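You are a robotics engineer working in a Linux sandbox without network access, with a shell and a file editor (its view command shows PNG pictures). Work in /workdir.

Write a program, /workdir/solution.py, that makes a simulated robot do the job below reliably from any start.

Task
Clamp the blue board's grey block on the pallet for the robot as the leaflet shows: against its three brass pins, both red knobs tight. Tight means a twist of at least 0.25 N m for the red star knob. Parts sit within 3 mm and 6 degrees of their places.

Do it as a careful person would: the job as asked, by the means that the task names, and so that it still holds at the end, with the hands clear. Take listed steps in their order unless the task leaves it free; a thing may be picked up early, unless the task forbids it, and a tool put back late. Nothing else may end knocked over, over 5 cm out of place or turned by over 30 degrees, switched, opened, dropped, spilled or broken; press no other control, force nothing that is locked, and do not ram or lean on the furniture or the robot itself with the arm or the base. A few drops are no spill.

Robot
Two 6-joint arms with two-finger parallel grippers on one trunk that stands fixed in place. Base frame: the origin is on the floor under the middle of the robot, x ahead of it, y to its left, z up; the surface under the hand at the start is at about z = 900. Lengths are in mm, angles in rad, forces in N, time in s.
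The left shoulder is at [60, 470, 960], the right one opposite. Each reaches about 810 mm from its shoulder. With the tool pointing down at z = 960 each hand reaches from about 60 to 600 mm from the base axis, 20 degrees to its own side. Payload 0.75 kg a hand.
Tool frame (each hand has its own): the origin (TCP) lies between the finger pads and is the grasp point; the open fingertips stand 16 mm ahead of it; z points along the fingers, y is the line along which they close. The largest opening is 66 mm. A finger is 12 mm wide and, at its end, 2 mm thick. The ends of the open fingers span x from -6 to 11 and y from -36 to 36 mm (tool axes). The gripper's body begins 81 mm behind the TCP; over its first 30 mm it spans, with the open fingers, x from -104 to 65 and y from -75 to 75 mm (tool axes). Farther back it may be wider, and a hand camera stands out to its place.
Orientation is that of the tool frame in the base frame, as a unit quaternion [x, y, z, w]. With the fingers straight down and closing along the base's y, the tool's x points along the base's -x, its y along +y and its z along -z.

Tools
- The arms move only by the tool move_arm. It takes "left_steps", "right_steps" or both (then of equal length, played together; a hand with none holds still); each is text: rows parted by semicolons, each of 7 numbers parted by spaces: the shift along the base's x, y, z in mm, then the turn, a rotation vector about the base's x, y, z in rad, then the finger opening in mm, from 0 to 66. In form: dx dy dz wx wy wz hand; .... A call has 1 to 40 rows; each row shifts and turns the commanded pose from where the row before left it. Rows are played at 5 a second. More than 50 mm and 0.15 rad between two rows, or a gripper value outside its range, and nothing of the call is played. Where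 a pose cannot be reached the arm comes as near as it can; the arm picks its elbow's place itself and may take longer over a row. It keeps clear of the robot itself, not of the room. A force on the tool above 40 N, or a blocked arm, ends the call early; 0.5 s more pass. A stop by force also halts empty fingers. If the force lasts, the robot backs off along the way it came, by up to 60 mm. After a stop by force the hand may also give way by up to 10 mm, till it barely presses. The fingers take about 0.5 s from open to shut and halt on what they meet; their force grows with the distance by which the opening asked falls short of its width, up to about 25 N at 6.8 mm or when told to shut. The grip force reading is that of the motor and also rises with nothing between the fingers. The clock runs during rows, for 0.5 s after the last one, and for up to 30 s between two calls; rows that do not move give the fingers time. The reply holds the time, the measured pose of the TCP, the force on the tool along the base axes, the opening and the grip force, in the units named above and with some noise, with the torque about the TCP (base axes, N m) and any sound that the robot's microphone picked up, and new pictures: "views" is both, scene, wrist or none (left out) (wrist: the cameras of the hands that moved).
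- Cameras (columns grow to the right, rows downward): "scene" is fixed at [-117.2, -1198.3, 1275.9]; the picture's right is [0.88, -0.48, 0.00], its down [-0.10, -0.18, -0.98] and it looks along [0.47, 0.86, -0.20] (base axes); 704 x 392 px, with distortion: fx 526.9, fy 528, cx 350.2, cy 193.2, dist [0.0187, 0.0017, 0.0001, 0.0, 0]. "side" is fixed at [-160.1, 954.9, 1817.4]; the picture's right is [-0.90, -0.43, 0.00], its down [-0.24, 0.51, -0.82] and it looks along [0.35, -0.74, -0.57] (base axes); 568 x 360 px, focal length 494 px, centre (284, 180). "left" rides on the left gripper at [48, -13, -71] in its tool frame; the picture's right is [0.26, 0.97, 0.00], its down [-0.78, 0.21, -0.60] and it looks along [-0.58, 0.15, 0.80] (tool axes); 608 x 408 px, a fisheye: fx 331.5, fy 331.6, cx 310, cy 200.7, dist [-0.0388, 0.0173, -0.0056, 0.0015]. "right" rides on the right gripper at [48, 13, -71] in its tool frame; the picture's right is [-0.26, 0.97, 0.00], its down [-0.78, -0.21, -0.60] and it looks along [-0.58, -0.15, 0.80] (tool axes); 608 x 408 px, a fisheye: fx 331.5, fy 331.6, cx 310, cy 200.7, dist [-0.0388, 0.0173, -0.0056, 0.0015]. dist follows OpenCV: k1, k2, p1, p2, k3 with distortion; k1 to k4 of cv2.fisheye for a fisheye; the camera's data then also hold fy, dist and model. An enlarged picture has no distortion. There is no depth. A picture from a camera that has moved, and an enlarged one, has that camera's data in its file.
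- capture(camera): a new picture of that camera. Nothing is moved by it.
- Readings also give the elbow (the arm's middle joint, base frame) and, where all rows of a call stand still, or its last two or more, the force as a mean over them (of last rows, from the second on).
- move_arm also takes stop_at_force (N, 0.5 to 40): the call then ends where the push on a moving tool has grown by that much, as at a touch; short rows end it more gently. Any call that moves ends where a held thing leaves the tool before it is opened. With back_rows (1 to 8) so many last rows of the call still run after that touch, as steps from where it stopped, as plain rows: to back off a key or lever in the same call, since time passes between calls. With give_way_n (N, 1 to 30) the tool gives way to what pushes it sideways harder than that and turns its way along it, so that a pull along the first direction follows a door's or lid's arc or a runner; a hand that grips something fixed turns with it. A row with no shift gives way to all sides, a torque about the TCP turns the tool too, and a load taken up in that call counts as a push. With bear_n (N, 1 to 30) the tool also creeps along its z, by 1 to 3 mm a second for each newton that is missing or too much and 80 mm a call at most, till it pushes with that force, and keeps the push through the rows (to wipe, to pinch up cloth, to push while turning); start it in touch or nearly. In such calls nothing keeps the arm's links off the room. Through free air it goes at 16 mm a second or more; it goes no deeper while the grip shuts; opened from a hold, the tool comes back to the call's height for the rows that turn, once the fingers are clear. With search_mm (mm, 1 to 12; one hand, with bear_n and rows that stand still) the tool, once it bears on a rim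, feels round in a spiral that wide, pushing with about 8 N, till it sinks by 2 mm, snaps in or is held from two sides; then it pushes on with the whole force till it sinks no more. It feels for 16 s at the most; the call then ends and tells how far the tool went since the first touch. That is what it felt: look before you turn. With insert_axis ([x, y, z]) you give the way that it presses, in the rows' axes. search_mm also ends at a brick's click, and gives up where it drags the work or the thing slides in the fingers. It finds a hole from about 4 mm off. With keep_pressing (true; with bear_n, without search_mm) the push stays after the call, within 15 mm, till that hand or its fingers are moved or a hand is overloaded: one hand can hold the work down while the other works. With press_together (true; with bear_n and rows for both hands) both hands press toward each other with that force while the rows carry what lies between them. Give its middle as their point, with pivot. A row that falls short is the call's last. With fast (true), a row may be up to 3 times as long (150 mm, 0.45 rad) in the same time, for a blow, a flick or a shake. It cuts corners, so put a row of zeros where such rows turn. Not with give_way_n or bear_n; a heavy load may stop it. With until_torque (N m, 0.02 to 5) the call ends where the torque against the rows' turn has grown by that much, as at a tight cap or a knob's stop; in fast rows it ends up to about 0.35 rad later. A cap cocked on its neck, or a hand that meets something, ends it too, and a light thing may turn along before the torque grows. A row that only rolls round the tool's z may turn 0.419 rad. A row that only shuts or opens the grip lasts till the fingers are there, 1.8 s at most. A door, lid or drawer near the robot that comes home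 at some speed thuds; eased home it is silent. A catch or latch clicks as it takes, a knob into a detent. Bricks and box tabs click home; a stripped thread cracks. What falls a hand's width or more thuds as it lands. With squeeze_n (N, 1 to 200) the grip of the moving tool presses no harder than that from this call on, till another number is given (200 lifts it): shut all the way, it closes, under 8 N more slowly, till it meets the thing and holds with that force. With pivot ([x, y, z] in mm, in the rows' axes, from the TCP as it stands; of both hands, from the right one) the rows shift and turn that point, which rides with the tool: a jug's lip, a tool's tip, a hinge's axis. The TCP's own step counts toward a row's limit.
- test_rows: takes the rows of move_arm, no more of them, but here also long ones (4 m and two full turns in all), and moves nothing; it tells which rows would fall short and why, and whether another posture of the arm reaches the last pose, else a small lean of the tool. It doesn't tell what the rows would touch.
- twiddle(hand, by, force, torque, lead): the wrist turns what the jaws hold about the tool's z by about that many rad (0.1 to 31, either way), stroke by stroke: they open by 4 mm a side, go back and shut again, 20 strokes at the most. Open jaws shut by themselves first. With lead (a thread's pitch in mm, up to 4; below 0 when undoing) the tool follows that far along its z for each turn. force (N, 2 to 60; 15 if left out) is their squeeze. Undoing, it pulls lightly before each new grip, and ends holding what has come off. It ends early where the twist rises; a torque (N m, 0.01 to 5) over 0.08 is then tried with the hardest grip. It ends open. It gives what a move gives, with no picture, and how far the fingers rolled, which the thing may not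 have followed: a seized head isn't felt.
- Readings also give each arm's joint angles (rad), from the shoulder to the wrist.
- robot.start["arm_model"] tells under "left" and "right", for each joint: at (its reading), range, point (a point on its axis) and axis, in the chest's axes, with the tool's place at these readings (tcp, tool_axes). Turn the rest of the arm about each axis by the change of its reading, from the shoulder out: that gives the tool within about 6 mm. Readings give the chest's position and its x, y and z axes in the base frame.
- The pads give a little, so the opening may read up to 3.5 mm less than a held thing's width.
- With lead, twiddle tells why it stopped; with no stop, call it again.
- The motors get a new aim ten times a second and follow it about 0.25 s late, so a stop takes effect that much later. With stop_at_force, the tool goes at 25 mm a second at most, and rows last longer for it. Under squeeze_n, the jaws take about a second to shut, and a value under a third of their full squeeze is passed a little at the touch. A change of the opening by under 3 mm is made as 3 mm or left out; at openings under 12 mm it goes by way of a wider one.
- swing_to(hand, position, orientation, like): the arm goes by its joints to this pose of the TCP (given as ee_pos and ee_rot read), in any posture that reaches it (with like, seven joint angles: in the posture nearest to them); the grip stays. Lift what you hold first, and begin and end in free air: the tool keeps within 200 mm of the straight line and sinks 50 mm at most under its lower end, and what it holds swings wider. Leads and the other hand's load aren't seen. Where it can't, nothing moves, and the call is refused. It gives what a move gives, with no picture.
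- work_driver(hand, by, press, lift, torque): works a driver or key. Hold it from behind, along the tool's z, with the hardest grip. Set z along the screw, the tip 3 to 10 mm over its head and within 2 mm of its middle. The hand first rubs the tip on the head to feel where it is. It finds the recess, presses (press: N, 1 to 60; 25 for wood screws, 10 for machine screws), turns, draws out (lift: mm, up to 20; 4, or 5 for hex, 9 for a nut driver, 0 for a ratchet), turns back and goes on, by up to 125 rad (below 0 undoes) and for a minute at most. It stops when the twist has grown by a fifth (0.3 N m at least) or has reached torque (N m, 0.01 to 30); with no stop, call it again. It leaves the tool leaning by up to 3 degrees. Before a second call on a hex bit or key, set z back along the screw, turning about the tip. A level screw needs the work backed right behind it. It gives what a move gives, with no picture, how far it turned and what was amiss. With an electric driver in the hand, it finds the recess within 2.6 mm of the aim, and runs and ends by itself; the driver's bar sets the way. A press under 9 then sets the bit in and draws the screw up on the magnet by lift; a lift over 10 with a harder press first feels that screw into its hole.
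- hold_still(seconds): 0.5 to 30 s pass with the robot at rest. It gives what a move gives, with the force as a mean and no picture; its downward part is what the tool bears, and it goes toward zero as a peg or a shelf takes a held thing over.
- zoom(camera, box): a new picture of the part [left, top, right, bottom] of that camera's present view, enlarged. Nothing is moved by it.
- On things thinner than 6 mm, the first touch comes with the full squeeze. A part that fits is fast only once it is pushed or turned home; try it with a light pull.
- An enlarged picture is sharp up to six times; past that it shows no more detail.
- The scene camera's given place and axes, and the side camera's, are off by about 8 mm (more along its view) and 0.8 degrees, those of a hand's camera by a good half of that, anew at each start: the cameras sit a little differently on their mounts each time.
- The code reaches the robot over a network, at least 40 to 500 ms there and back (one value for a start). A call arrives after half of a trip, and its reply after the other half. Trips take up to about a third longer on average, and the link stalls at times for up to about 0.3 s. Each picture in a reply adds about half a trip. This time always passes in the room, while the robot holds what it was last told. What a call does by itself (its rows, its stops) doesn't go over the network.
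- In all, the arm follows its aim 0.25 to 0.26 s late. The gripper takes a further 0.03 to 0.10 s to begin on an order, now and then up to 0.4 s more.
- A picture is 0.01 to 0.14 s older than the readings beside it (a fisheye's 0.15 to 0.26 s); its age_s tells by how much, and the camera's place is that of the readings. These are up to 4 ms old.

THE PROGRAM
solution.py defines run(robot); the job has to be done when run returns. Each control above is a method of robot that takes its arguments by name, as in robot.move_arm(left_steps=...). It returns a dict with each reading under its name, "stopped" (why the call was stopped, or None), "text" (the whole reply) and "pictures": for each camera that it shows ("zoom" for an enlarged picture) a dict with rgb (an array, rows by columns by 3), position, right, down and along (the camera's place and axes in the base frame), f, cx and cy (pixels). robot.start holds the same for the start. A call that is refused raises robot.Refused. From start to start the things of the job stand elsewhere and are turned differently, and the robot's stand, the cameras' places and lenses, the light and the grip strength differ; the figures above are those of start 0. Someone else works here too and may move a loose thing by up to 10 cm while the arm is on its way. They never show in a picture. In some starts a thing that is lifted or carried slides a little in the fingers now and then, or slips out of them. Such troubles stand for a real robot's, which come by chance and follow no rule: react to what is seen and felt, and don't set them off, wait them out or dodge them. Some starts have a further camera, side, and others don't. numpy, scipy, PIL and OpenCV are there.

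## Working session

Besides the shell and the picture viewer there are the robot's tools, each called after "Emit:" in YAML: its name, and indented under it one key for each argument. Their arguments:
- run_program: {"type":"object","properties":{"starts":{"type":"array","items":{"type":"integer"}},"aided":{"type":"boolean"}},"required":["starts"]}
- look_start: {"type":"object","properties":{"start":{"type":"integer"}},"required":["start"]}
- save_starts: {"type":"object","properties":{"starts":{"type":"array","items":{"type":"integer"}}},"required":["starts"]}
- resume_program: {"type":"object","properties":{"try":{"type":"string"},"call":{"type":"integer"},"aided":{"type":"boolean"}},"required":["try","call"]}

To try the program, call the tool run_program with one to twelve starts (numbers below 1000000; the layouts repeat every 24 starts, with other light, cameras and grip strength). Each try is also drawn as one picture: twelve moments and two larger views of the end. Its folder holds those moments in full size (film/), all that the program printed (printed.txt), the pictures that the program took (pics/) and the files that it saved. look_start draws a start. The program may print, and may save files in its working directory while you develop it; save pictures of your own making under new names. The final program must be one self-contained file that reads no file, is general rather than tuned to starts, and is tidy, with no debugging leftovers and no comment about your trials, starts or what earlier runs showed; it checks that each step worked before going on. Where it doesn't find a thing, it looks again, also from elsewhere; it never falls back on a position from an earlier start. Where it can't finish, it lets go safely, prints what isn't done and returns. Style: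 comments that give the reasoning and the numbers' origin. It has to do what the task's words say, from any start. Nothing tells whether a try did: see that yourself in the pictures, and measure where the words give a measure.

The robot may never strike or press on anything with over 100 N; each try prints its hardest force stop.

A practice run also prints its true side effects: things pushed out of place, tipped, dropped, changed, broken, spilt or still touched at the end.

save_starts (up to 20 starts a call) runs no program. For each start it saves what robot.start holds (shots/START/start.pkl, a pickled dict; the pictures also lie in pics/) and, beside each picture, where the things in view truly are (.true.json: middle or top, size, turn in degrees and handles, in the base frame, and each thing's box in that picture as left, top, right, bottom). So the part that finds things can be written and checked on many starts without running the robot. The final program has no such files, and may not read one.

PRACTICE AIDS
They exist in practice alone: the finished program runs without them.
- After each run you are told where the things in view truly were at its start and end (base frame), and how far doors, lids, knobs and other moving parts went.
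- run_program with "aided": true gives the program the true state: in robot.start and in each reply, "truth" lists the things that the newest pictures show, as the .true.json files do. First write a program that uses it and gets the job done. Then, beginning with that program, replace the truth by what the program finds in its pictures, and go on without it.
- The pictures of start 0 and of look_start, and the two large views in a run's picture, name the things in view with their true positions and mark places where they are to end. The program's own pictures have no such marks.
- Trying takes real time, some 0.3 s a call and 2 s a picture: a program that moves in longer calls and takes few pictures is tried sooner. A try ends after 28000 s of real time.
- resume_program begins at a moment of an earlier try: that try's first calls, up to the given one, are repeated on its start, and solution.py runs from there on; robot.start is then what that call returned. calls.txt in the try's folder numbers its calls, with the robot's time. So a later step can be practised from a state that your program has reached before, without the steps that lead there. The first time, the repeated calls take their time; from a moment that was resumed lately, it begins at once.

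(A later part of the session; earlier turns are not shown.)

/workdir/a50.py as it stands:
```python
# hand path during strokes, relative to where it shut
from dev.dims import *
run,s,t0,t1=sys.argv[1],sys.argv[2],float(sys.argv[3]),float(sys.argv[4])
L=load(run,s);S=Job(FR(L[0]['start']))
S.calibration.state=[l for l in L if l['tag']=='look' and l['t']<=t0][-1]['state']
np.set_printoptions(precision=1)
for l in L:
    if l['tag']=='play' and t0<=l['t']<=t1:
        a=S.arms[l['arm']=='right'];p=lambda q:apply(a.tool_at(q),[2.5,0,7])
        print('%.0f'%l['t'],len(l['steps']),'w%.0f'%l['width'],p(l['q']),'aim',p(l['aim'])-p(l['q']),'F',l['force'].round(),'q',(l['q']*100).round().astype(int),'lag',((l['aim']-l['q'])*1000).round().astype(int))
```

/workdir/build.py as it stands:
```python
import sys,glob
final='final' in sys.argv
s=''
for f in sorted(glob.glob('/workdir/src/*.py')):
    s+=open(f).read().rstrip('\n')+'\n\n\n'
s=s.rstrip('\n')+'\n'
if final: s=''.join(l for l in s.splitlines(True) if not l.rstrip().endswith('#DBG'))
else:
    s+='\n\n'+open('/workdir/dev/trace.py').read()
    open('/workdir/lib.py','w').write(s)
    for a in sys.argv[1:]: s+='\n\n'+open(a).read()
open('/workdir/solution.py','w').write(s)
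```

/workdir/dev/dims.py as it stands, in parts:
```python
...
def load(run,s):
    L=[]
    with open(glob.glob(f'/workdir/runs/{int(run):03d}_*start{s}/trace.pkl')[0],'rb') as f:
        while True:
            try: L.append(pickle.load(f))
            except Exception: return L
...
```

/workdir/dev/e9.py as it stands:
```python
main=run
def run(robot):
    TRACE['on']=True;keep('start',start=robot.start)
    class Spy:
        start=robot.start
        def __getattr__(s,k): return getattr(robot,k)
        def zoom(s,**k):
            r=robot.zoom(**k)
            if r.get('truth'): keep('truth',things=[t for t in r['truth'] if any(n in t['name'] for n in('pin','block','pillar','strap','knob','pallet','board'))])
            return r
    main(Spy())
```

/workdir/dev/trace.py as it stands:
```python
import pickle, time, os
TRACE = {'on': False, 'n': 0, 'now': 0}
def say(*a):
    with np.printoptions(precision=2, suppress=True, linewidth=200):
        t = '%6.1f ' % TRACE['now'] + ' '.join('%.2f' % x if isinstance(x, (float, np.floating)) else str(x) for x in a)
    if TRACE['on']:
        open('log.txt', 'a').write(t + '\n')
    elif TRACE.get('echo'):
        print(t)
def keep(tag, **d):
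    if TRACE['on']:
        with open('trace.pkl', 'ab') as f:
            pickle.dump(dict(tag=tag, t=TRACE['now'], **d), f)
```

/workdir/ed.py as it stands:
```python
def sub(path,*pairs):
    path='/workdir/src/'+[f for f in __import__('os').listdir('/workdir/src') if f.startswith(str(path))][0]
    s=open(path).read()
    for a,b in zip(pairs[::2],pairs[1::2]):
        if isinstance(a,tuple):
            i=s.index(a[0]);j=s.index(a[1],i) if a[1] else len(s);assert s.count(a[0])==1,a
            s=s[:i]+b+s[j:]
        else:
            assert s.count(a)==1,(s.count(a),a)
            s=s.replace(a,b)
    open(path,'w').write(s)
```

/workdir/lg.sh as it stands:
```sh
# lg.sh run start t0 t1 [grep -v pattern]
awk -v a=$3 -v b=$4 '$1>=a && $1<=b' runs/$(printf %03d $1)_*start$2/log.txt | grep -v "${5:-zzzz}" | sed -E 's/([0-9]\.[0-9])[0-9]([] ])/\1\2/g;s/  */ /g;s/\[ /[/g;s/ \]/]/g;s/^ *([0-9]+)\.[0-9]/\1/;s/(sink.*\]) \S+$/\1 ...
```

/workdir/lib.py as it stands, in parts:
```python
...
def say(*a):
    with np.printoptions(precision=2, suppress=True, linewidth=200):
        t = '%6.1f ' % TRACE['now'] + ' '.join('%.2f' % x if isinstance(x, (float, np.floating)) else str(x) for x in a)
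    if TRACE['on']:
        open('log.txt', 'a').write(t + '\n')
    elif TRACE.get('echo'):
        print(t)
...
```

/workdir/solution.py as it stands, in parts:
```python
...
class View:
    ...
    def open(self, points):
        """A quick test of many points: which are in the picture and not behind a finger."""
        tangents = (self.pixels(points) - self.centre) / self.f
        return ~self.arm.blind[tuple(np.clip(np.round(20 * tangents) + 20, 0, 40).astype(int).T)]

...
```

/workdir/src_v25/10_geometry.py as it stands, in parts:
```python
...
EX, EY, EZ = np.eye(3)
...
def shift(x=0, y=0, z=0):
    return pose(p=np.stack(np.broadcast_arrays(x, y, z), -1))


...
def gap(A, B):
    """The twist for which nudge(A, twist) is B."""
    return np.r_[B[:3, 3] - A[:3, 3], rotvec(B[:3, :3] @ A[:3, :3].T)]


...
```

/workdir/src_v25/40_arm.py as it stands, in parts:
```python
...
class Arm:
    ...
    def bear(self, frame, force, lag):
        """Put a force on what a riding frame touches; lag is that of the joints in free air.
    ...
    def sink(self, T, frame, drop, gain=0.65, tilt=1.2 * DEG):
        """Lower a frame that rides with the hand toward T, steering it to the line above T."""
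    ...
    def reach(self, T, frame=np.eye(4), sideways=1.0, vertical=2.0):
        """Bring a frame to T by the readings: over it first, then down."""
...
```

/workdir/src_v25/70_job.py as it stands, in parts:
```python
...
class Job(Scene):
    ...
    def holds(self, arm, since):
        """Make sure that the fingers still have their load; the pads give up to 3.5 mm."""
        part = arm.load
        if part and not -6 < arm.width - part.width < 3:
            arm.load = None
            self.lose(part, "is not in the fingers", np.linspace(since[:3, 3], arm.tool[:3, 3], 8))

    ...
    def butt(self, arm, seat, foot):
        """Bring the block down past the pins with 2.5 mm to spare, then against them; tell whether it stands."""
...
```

```bash
cd /workdir && for s in 23 21; do n=$(grep -n "butt" runs/025_start$s/log.txt | head -1 | cut -d: -f1); grep "MOVE block" runs/025_start$s/log.txt; sed -n "$((n-7)),$((n+8))p" runs/025_start$s/log.txt | sed -E 's/([0-9]\.[0-9])[0-9]([] ])/\1\2/g;s/  */ /g;s/\[ /[/g'; done; grep -n "SETB\|STOPP\|MOVE knob" runs/025_start36/log.txt | cut -c1-140
```

```text
 292.3 MOVE block right 7.34 46.00 [ -70. -255.   28.] [-116.  -79.    8.]
 341.5 MOVE block left 67.67 46.00 [-115.  -78.    7.] [ 0.  0. 32.]
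 407.3 MOVE block left 67.68 46.00 [-7. -0. 31.] [ 0.  0. 32.]
 387.2 sink 6.0 [0.1 0.0 2.1 0.2 -0.1 0.7] -4.3 [3.2 -0.2 -3.7] 0.22
 388.2 sink 0.0 [-1.6 -2.9 10.8 -0.2 -0.7 0.7] -4.8 [2.6 -0.7 -4.3] 0.14
 389.1 sink 0.0 [-1.9 -2.2 9.7 -0.2 -0.6 0.8] -4.0 [1.9 -2.3 -3.4] 1.52
 390.0 sink 3.0 [-0.8 -1.0 9.3 -0.2 -0.7 0.9] -4.3 [2.7 -1.6 -3.7] 0.01
 390.9 sink 3.0 [-1.4 -0.2 4.5 0.2 -0.7 1.1 ] -4.3 [3.4 -2.5 -3.5] -0.66
 391.9 sink 3.0 [-2.9 -1.2 -0.5 0.1 -0.0 0.6] -0.9 [-5.2 2.2 -2.1] 12.00
 393.4 eased [-3.4 0.4 -0.6 1.3 -0.5 0.3] 4.3 [4.2 -4.3 5.5]
 393.4 butt 2.5 [-2.7 1.1 -0.6 1.3 -0.5 0.3] [4.2 -4.3 5.5]
 394.8 pushed [-3.2 2.0 -0.5 2.4 -1.4 -0.2] [3.2 -3.8 6.5]
 396.3 butt 4 [-3.5 3.8 -0.5 3.7 -2.4 -0.6] [1.6 -5.2 3.9]
 397.8 pushed [-3.2 4.4 -0.5 4.7 -3.1 -0.8 ] [-1.5 -4.8 5. ]
 399.3 butt 5.5 [-4.3 6.0 -0.4 5.9 -4.3 -1.5] [3.4 -4.1 4.3]
 400.8 pushed [-4.1 7.0 -0.4 7.0 -5.2 -1.7] [-3.1 -4.6 6.3]
 407.3 reg 46 pallet False 96 0.5 [0.0 0.9 0.1 -0.1 0.0 -0.0]
 407.3 reg 46 board False 148 0.8 [0.0 -0.2 0.4 0.0 0.0 0.0]
 407.3 refit [46] block 29 0.5 [-7.1 -0.7 -0.7 -0.1 -0.1 -4.1]
 280.8 MOVE block left 37.62 46.00 [ -71. -255.   28.] [ 0.  0. 32.]
 330.1 sink 0.0 [-1.3 -1.0 8.6 0.0 -0.5 0.6] -6.1 [4.3 -0.9 -4.2] -1.47
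 331.3 sink 0.0 [-0.7 -1.1 9.0 -0.3 -0.9 0.4] -4.4 [2.4 -0.8 -3.3] 2.12
 332.5 sink 3.0 [-0.4 -1.1 8.8 -0.3 -0.9 0.4] -3.4 [2.2 -0.4 -2.5] -1.11
 333.7 sink 3.0 [-0.4 0.4 3.4 -0.1 -1.2 0.6] -4.0 [3.1 -1.9 -2.6] 0.30
 335.0 sink 3.0 [-0.0 0.3 1.9 -0.1 -1.5 0.7] -3.5 [2.4 -2. -2.3] 1.34
 336.3 sink 3.0 [-1.3 0.0 -0.5 -0.3 -0.7 0.6] 2.3 [-5.2 2.2 0. ] 12.00
 338.2 eased [-1.4 0.8 -0.7 0.2 -0.9 0.3] 2.8 [4.9 -3.4 5.2]
 338.2 butt 2.5 [-0.7 1.5 -0.7 0.2 -0.9 0.3] [4.9 -3.4 5.2]
 339.9 pushed [-0.5 2.1 -0.7 1.0 -1.3 0.4] [0.2 -2.7 5.5]
 341.7 butt 4 [-0.6 2.5 -0.7 1.4 -1.6 0.4] [3.9 -3.5 4.5]
 343.6 pushed [-0.0 3.1 -0.7 2.4 -2.3 0.1] [-2.3 -1.9 6.1]
 345.4 butt 5.5 [-0.2 3.6 -0.5 2.8 -2.6 0.1] [3.3 -3.2 5.3]
 347.3 pushed [1.9 4.4 -0.5 3.9 -3.6 -0.0] [-2.2 -2.9 5. ]
 355.1 reg 35 pallet False 303 0.8 [-0.1 0.1 0.4 -0.0 -0.0 -0.0]
 355.1 refit [35] block 52 0.6 [0.1 1.1 -0.5 0.0 -0.0 -0.8]
 355.1 plan pillar [-102. -163. 19.] 3 3.0l>[0. 102. 32.] 3.2l>[0. -102. 32.]
338: 502.3 SETBACK a strap is not where it was
384: 584.8 MOVE knob right 7.33 51.00 [  -2. -456.   18.] [ -86. -238.   18.]
411: 624.0 MOVE knob left 15.22 51.00 [ -85. -237.   18.] [ 0. 66. 98.]
465: 855.4 STOPPED left stopped in row 6 (left hand): the torque grew by the amount asked; the commanded pose is now the measured one 
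476: 869.1 MOVE knob right 6.92 51.00 [  -4. -376.   18.] [ -86. -238.   18.]
499: 904.4 MOVE knob left 15.21 51.00 [ -86. -236.   18.] [  0. -66.  98.]
510: 927.5 STOPPED left stopped in row 6 (left hand): the held thing left the tool; the commanded pose is now the measured one 
511: 927.5 SETBACK the left arm was stopped: stopped in row 6 (left hand): the held thing left the tool; the commanded pose is now the measu
512: 927.5 SETBACK a knob is not in the fingers
520: 944.1 MOVE knob left 3.59 51.00 [ -83. -159.   -3.] [  0. -66.  98.]
615:1221.8 STOPPED left stopped in row 27 (left hand): the torque grew by the amount asked; the commanded pose is now the measured one 
627:1239.2 STOPPED left stopped in row 3 (left hand): the torque grew by the amount asked; the commanded pose is now the measured one 
```

```bash
cd /workdir && for s in 18 19 20 23 39 22; do echo "== $s"; grep "stroke\|SCREW" runs/025_start$s/log.txt | awk '{gsub(/[][]/," ")} /SCREW/{printf "\n%s %s: ",$3,$4} /stroke/{printf "%.0f,%.0f ",$(NF-1),$NF}'; echo; done;  python3 a50.py 25 19 945 1012 | sed -E 's/  */ /g;s/\[ /[/g'; ./lg.sh 25 19 945 1012 "sink"
```

```text
== 18

left 52.50: 0,0 1,1 2,1 2,1 2,1 1,1 1,1 1,1 1,1 1,1 1,1 0,1 -0,1 0,2 0,2 0,2 -1,2 -0,2 
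right 52.50: 0,0 -0,0 -0,-0 0,-0 -0,-0 -1,-0 -1,-0 -1,-1 -1,-0 -1,-0 -1,-1 -1,-1 -1,-1 -1,-0 -1,-1 -1,-1 -2,-1 -2,-1 -2,-1 -2,-1 -2,-1 -2,-1 -2,-1 -2,-1 
== 19

left 45.00: 0,0 1,-0 0,0 0,1 0,1 -1,1 -1,2 -2,2 -4,3 -5,4 -6,4 -5,4 -5,4 -5,4 -5,4 -5,4 
right 45.00: 0,0 0,0 0,0 0,1 -0,1 0,1 0,1 -0,1 -0,1 0,1 -0,1 0,1 -0,1 0,1 0,1 -0,1 -0,0 0,0 
== 20

left 22.50: 0,0 -0,0 0,1 -0,0 0,0 -0,0 0,0 0,0 0,0 0,1 0,0 0,0 -0,0 0,0 
right 52.50: 0,0 0,1 -0,1 -0,1 0,1 0,1 -0,2 -0,3 -0,2 -1,3 -1,3 -1,3 -1,3 -1,3 -1,3 -1,3 -1,4 -1,4 -1,3 -1,4 -1,3 -1,4 -1,3 -2,3 
== 23

left 45.00: 0,0 0,0 0,0 0,0 0,0 0,0 -0,1 0,0 0,0 0,0 0,0 -0,0 1,-0 1,0 0,0 0,0 1,-0 0,0 -0,1 -1,0 -1,1 -1,1 
right 52.50: 0,0 0,1 0,1 0,1 0,1 0,1 0,1 1,1 0,1 0,1 0,1 1,1 1,1 1,1 1,1 0,1 1,1 1,1 1,1 1,1 1,1 1,1 1,0 1,0 
== 39

left 37.50: 0,0 0,-0 1,0 0,-0 1,0 0,0 0,0 1,-0 0,0 0,-0 0,0 0,-0 0,0 0,0 0,-0 0,0 1,0 0,0 
right 60.00: 0,0 1,1 0,1 0,0 0,1 0,0 0,-0 0,1 1,1 0,0 1,0 1,1 1,1 1,1 0,-0 1,0 1,1 1,1 -0,0 0,1 0,1 -0,-0 0,-0 0,-0 
== 22

left 0.00: 0,0 -0,-0 -0,-0 -1,-0 -0,-0 -1,-0 -0,-0 
left 37.50: 0,0 -0,0 0,-0 0,0 -0,-0 -0,0 0,-0 1,-0 -0,-0 -0,-0 0,-0 -0,-0 -0,0 0,-0 0,-0 -0,-0 -0,-0 0,-0 0,-0 0,-0 0,-0 0,0 
946 1 w62 [-1.3 67. 98.5] aim [0.6 1.2 20.6] F [-0. -1. -1.] q [-102 95 50 80 174 -146] lag [3 -37 -4 -3 -9 -5]
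946 1 w62 [-1.4 66.3 105. ] aim [0.9 1.9 19.1] F [-1. 2. -1.] q [-102 96 47 80 175 -145] lag [3 -42 12 -1 -18 -14]
948 0 w37 [-1.2 65.6 106.7] aim [0.8 2.5 17.3] F [2. -3. 0.] q [-102 96 47 80 175 -145] lag [4 -43 20 -2 -20 -14]
954 28 w37 [-2.4 67.1 106.7] aim [3.7 0.8 8.9] F [-7. 4. 1.] q [-50 81 73 -76 156 155] lag [6 0 -26 -5 7 -11]
955 0 w62 [-2.1 66.8 109. ] aim [3.5 1.1 6.6] F [-3. 1. -0.] q [-50 81 72 -77 156 154] lag [5 -2 -17 -1 2 0]
960 21 w62 [0.9 67.9 103.1] aim [1.2 -0.8 5.7] F [-4. 8. -2.] q [-102 96 48 80 174 -146] lag [0 -16 11 2 -17 -14]
962 1 w62 [0.1 65.3 101.7] aim [-0.7 2.2 11.6] F [3. -6. 2.] q [-102 96 49 80 174 -147] lag [0 -43 41 1 -26 -18]
963 1 w62 [-0.9 66.9 95.5] aim [-1.6 2.3 18.4] F [6. -10. 2.] q [-102 95 52 80 172 -148] lag [-1 -55 40 1 -26 -17]
964 1 w62 [-2.6 68. 101.2] aim [-1. 1.9 17.5] F [5. -7. 2.] q [-103 92 55 80 171 -149] lag [-1 -45 24 2 -19 -13]
965 0 w37 [-2.7 67.3 101.7] aim [-1. 2.5 17. ] F [4. -3. 0.] q [-103 92 55 80 171 -149] lag [0 -46 26 1 -18 -12]
971 28 w37 [-4.5 67.5 102. ] aim [2.6 -0.3 8. ] F [-7. 4. 0.] q [-50 81 74 -77 156 156] lag [4 3 -28 -6 11 -14]
972 0 w62 [-5.1 67.1 103. ] aim [3.2 0.2 7. ] F [-8. 4. -2.] q [-50 82 73 -77 157 154] lag [4 -2 -17 -3 0 3]
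977 17 w62 [-2.1 66.9 99.5] aim [2.5 -0.6 7.8] F [-2. 5. -1.] q [-100 62 107 77 120 -126] lag [4 -10 -5 1 -11 5]
978 1 w62 [-1.9 66.5 99.7] aim [1. 1.1 15.4] F [1. -2. 0.] q [-100 62 107 77 119 -126] lag [4 -30 4 2 -15 3]
979 1 w62 [-1.9 66.6 99.8] aim [-0. 1.9 17. ] F [2. -4. -0.] q [-100 62 107 77 119 -126] lag [4 -39 15 3 -22 -2]
979 1 w62 [-2.2 67. 102.2] aim [-0.7 2.5 16.2] F [4. -6. 0.] q [-100 61 108 77 118 -126] lag [3 -39 15 0 -18 -2]
980 1 w62 [-2.6 68. 99.9] aim [-0.5 1.3 12.2] F [3. -5. 1.] q [-100 61 109 78 118 -127] lag [3 -26 3 -5 -7 4]
981 0 w37 [-2.9 68. 99.9] aim [-0.3 1.3 12.2] F [5. -4. 0.] q [-100 61 109 78 118 -127] lag [4 -27 5 -5 -11 6]
987 23 w37 [-4.7 66.2 99.9] aim [5. -0. 7.] F [-11. 7. 0.] q [-50 82 75 -78 155 158] lag [5 6 -33 -2 7 -2]
988 0 w62 [-3.8 66.4 100.3] aim [4.1 -0.2 6.6] F [-6. 3. -2.] q [-50 82 74 -78 155 158] lag [4 5 -30 -3 7 -2]
993 20 w62 [-3.3 67.8 100.1] aim [2.4 -0.7 7.2] F [-4. 7. -2.] q [-103 93 54 80 172 -149] lag [2 -10 -6 2 -11 -4]
995 0 w37 [-3.5 68.3 100. ] aim [2.6 -1.2 7.2] F [-7. 10. 0.] q [-103 93 53 80 173 -149] lag [2 -14 2 1 -18 -4]
1001 28 w37 [-4.3 66.4 100.1] aim [5.9 -0.5 -4.6] F [-11. 9. 7.] q [-50 80 77 -77 153 156] lag [2 21 -25 9 -1 3]
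1002 0 w62 [-1.6 66.5 88.9] aim [3.3 -0.7 6.6] F [-6. 4. -1.] q [-50 82 77 -76 152 156] lag [2 2 -24 0 4 0]
1007 17 w62 [-4.2 65.8 91. ] aim [3.5 -0.6 7.6] F [-3. 4. 0.] q [-100 63 109 77 119 -127] lag [6 -8 -8 0 -11 5]
1008 1 w62 [-3.9 65. 91.4] aim [3.8 1.8 13.9] F [1. -1. -1.] q [-100 63 108 77 118 -127] lag [10 -25 0 -2 -18 8]
1009 1 w62 [-2.8 65.1 95. ] aim [3. 3.9 16.8] F [3. -6. 1.] q [-100 62 109 77 117 -126] lag [11 -34 6 -1 -17 3]
1009 1 w62 [-2.6 67.9 99.6] aim [2.5 3.2 16.3] F [4. -6. 0.] q [-100 61 110 77 117 -126] lag [9 -32 4 1 -14 0]
1011 0 w37 [-2.8 68. 99.6] aim [2.7 3.1 16.3] F [4. -6. 0.] q [-100 61 110 77 117 -126] lag [9 -31 3 0 -14 0]
954 stroke -148.5 102.6 36.7 [-7.3 3.8 0.6] [-0.1 -0.3 0.0] None [-2. 2.0]
960 refit [104] knob 86 0.4 [-1.9 1.2 -0.0 0.0 0.0 0.3]
971 stroke -149.0 101.9 36.7 [-7.4 4.4 0.4] [-0.3 -0.3 0.0] None [-3.9 3.3]
976 refit [105] knob 86 0.5 [-0.8 0.2 0.0 -0.0 0.1 -0.8]
987 stroke -120.9 101.3 36.7 [-10.9 7.1 0.1] [-0.1 -0.0 0.0] None [-4.8 3.5]
993 refit [106] knob 87 0.5 [-0.9 0.6 -0.3 0.0 0.0 -0.2]
1001 stroke -148.4 100.5 36.7 [-11.1 9.3 7.3] [-0.1 0. 0.1] None [-5.8 4.2]
1006 refit [107] knob 89 0.5 [1.1 -0.4 0.3 -0.1 -0.2 0.3]
```

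```bash
cd /workdir && cat > p2.py <<'EOF'
from ed import sub
sub(70,('    def butt(self','''    @staticmethod
    def swing'''),'',
'''            return self.butt(arm, seat, foot)
''','''            # Down past the pins with 2.5 mm to spare, then lightly against them.
            for height in 32, 8:
                arm.reach(shift(-2.5, -2.5, height) @ seat, foot, 1, 3)
            seat = shift(0.7, 0.7) @ seat
            for _ in range(2):
                arm.sink(seat, foot, 0)
            return abs(self.descend(arm, seat, foot, -np.inf, snug=True)[0]) < 3.5
''',
'def descend(self, arm, seat, foot, entry):','def descend(self, arm, seat, foot, entry, snug=False):',
'''            self.holds(arm, seat)
        arm.bear(foot, -arm.load.kind.weight * EZ, lag)
''','''            self.holds(arm, seat)
        # A leaning hand may slide back as it sets down; what has to sit snug is steered home again.
        for _ in range(4):
            if snug and height < 3.5 and gap(seat, arm.tool @ foot)[:2].min() < -1.2:
                height = arm.sink(seat, foot, max(height, 0))[2]
                say("      snug", height)  #DBG
        arm.bear(foot, -arm.load.kind.weight * EZ, lag)
''',
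'''        except (Setback, robot.Refused) as trouble:''','''        except (Setback, robot.Refused, np.linalg.LinAlgError) as trouble:''')
EOF
python3 p2.py && python3 build.py dev/e9.py && python3 -c "import solution" && cat > a52.py <<'EOF'
from dev.dims import *
import re
for run in sys.argv[1:]:
  for d in sorted(glob.glob(f'runs/{int(run):03d}_*')):
    s=d.split('start')[1];L=load(run,s)
    print(s,*['%.0f%s:%s'%(l['t'],(l['load'] or '')[:3],re.findall(r'[^\n]*ound[^\n]*',l['text'])[0][-40:]) for l in L if l['tag']=='play' and l['text']])
EOF
python3 a52.py 24 25 | cut -c1-400
```

```text
12
13
14
15
16
17
18
19
20
21
22
23
36
39
```

```bash
cd /workdir && python3 - <<'EOF'
from dev.dims import *
L=load(25,19);st=L[0]['start'];print(list(st));print(st['text'][:200])
EOF
grep -rhio "thud[^\"]\{0,40\}\|heard[^\"]\{0,40\}\|sound[^\"]\{0,40\}" runs/*/printed.txt runs/*/log.txt runs/*/calls.txt | sort | uniq -c | head
```

```text
['stopped', 'text', 't', 'left_ee_pos', 'left_ee_rot', 'left_force', 'left_ft_torque', 'left_gripper_width', 'left_grasp_force', 'left_joint angles', 'left_elbow', 'right_ee_pos', 'right_ee_rot', 'right_force', 'right_ft_torque', 'right_gripper_width', 'right_grasp_force', 'right_joint angles', 'right_elbow', 'chest position', 'chest axes', 'pictures', 'arm_model']
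t: 0.0
left_ee_pos: [300.3, 470.5, 1156.7]
left_ee_rot: [0.0, 1.0, 0.0, -0.007]
left_force: [-0.3, 0.0, 0.1]
left_ft_torque: [0.06, 0.01, -0.02]
left_gripper_width: 65.9
left_grasp_force: 0.0
left_joi
```

```bash
cd /workdir && python3 build.py final && awk 'length>110{print FILENAME":"FNR": "length}' solution.py | wc -l; awk 'length>108' solution.py; python3 - <<'EOF'
import ast,re,collections
s=open('/workdir/solution.py').read();t=ast.parse(s)
names=[n.name for n in ast.walk(t) if isinstance(n,(ast.FunctionDef,ast.ClassDef))]+[n.id for n in ast.walk(t) if isinstance(n,ast.Name) and isinstance(n.ctx,ast.Store)]+[n.attr for n in ast.walk(t) if isinstance(n,ast.Attribute) and isinstance(n.ctx,ast.Store)]
used=collections.Counter([n.id for n in ast.walk(t) if isinstance(n,ast.Name) and isinstance(n.ctx,ast.Load)]+[n.attr for n in ast.walk(t) if isinstance(n,ast.Attribute) and isinstance(n.ctx,ast.Load)])
print('unused',{n for n in names if not used[n]})
print('no doc',[n.name for n in ast.walk(t) if isinstance(n,(ast.FunctionDef,ast.ClassDef)) and not ast.get_docstring(n)])
for f in ast.walk(t):
    if isinstance(f,ast.FunctionDef):
        u={n.id for n in ast.walk(f) if isinstance(n,ast.Name) and isinstance(n.ctx,ast.Load)}
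        x=[a.arg for a in f.args.args if a.arg not in u and a.arg!='self']+[n.id for n in ast.walk(f) if isinstance(n,ast.Name) and isinstance(n.ctx,ast.Store) and n.id not in u and n.id!='_']
        if x: print(f.name,x)
print(len(s),s.count('\n'))
EOF
grep -n "\.foot\b" solution.py
```

```text
18
            cv2.distanceTransform(255 - edges * (np.cos(2 * (heading - k * np.pi / 12)) > 0.75), cv2.DIST_L2, 3)
        weights = np.array([view.open(middles) * np.minimum(250 / norm(middles - view.T[:3, 3], axis=1), 1) ** 2
    cov = spread([1, 1, 1, tip, tip, 0.001 if thing.round else 0.04], T[:3, :3] if thing.round else np.eye(3))
        Out of reach, the elbow stays bent: a straight one may snap through, and then no move brings it back.
        return np.array([gap(here, T @ frame) for T in self.tool_at(self.posture + 1e-4 * np.eye(6))]) / 1e-4
        """Aim the joints at these angles, one set a row, and rest for some rows; tell whether all were played."""
        """The robot does not tell its aim, but in free air its joints lag by about LAG: average over that."""
            lack = self.SAG - terrain.headroom(self.tool_at(self.raised(path, heights)), points, self.STRAY)[0]
        """What the hands keep clear of. A part that stands on its peg falls at a touch, so it gets 6 mm more."""
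                  if abs(T[2, 2]) > 0.95 and min(norm((self.holes(kind) - T)[:, :3, 3], axis=1), default=0) > 7
        """A grid of points over the fixtures and a border round them. The bench ends just before the board."""
                fit = Fit(part.kind, part.T, resting_doubt(part.kind, part.T), [view], self.things(part), (6, 4, 3))
            return fit.merit > 0.38 and fit.seen > 1.2 * len(kind.edges(apply(inv(fit.T), views[-1].T[:3, 3])))
            seats = [T @ shift(z=z) @ turn(EZ, np.arange(0, 60, 15) * DEG) for T in seats for z in (1, 4, 7)]
        """Search those spots, with further views of them and of what is doubtful while a part is missing."""
    rated = np.array([rate_poses(arm, kind, each, widths, terrain, place.entry + 8, margin) for each in tools])
    # The wrist's roll ends at half a turn either way; a jump in its angle means that the turn crosses that end.
        grips, widths = (kind.twins[:, None] @ kind.grips).reshape(-1, 4, 4), np.tile(kind.widths, len(kind.twins))
        costs, openings = rate_place(arm, part.kind, place, grips, np.full(len(grips), part.width), terrain, 0)
        arm.load, part.held, part.width = part, nudge(inv(move.grip), aside * [1, 0, 1, 0, 1, 0]), move.width
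            if -3.5 < height < max(3.5, kind.round * entry / 2) and norm(gap(seat, arm.tool @ foot)[:2]) < 5:
            over = arm.tool_at(arm.raised(arm.solve(T @ inv(part.held)), 36 if kind is BLOCK else place.entry + 20))
                self.swing(arm, axis, start - yaw, shift(*knob.T[:3, 3]) @ turn(EZ, yaw) @ grip, pace=35, rest=2)
            # The hand's true arc is a mm or two off the planned one. If that makes the pallet creep, lean against it.
            aside = 7.5 if part.kind is not BLOCK else 1.7 if leeway == 1 and self.failures < 4 else 2.5 * leeway
                        key=lambda moves: sum(min(move.cost, 1000) * 0.9 ** n for n, move in enumerate(moves)))
unused {'_', 'expected'}
no doc ['unit', 'pose', 'shift', 'rot', 'rotvec', 'turn', 'inv', 'yaw_of', 'wrap', 'line', 'oblong', 'box', 'rod', 'strap_outline', 'star_outline', 'Part', 'run', '__init__', 'edges', 'hides', '__init__', 'hides', 'distance', '__init__', '__init__', 'section', '__init__', 'pixels', 'inside', 'edges', 'colours', '__init__', '__init__', 'add', 'cells', '__init__', 'nearness', 'tinted', 'score', '__init__', 'note', 'posture', 'tool', 'foot', 'camera', 'carried', 'insist', 'fingers', '__init__', 'reset', 'span', 'errors', 'board', '__init__', '__init__', 'missing', 'park', 'view', 'find_fixtures', 'lose', '__init__', 'cheapest', 'pick', 'carry', 'value', 'relation', 'relation', 'vacant']
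learn ['expected', 'own']
97112 1936
275:        self.colour, self.round, self.foot = colour, turns > 6, -self.corners[:, 2].min()
1385:        return mouths @ shift(z=kind.foot - kind.entry)
```

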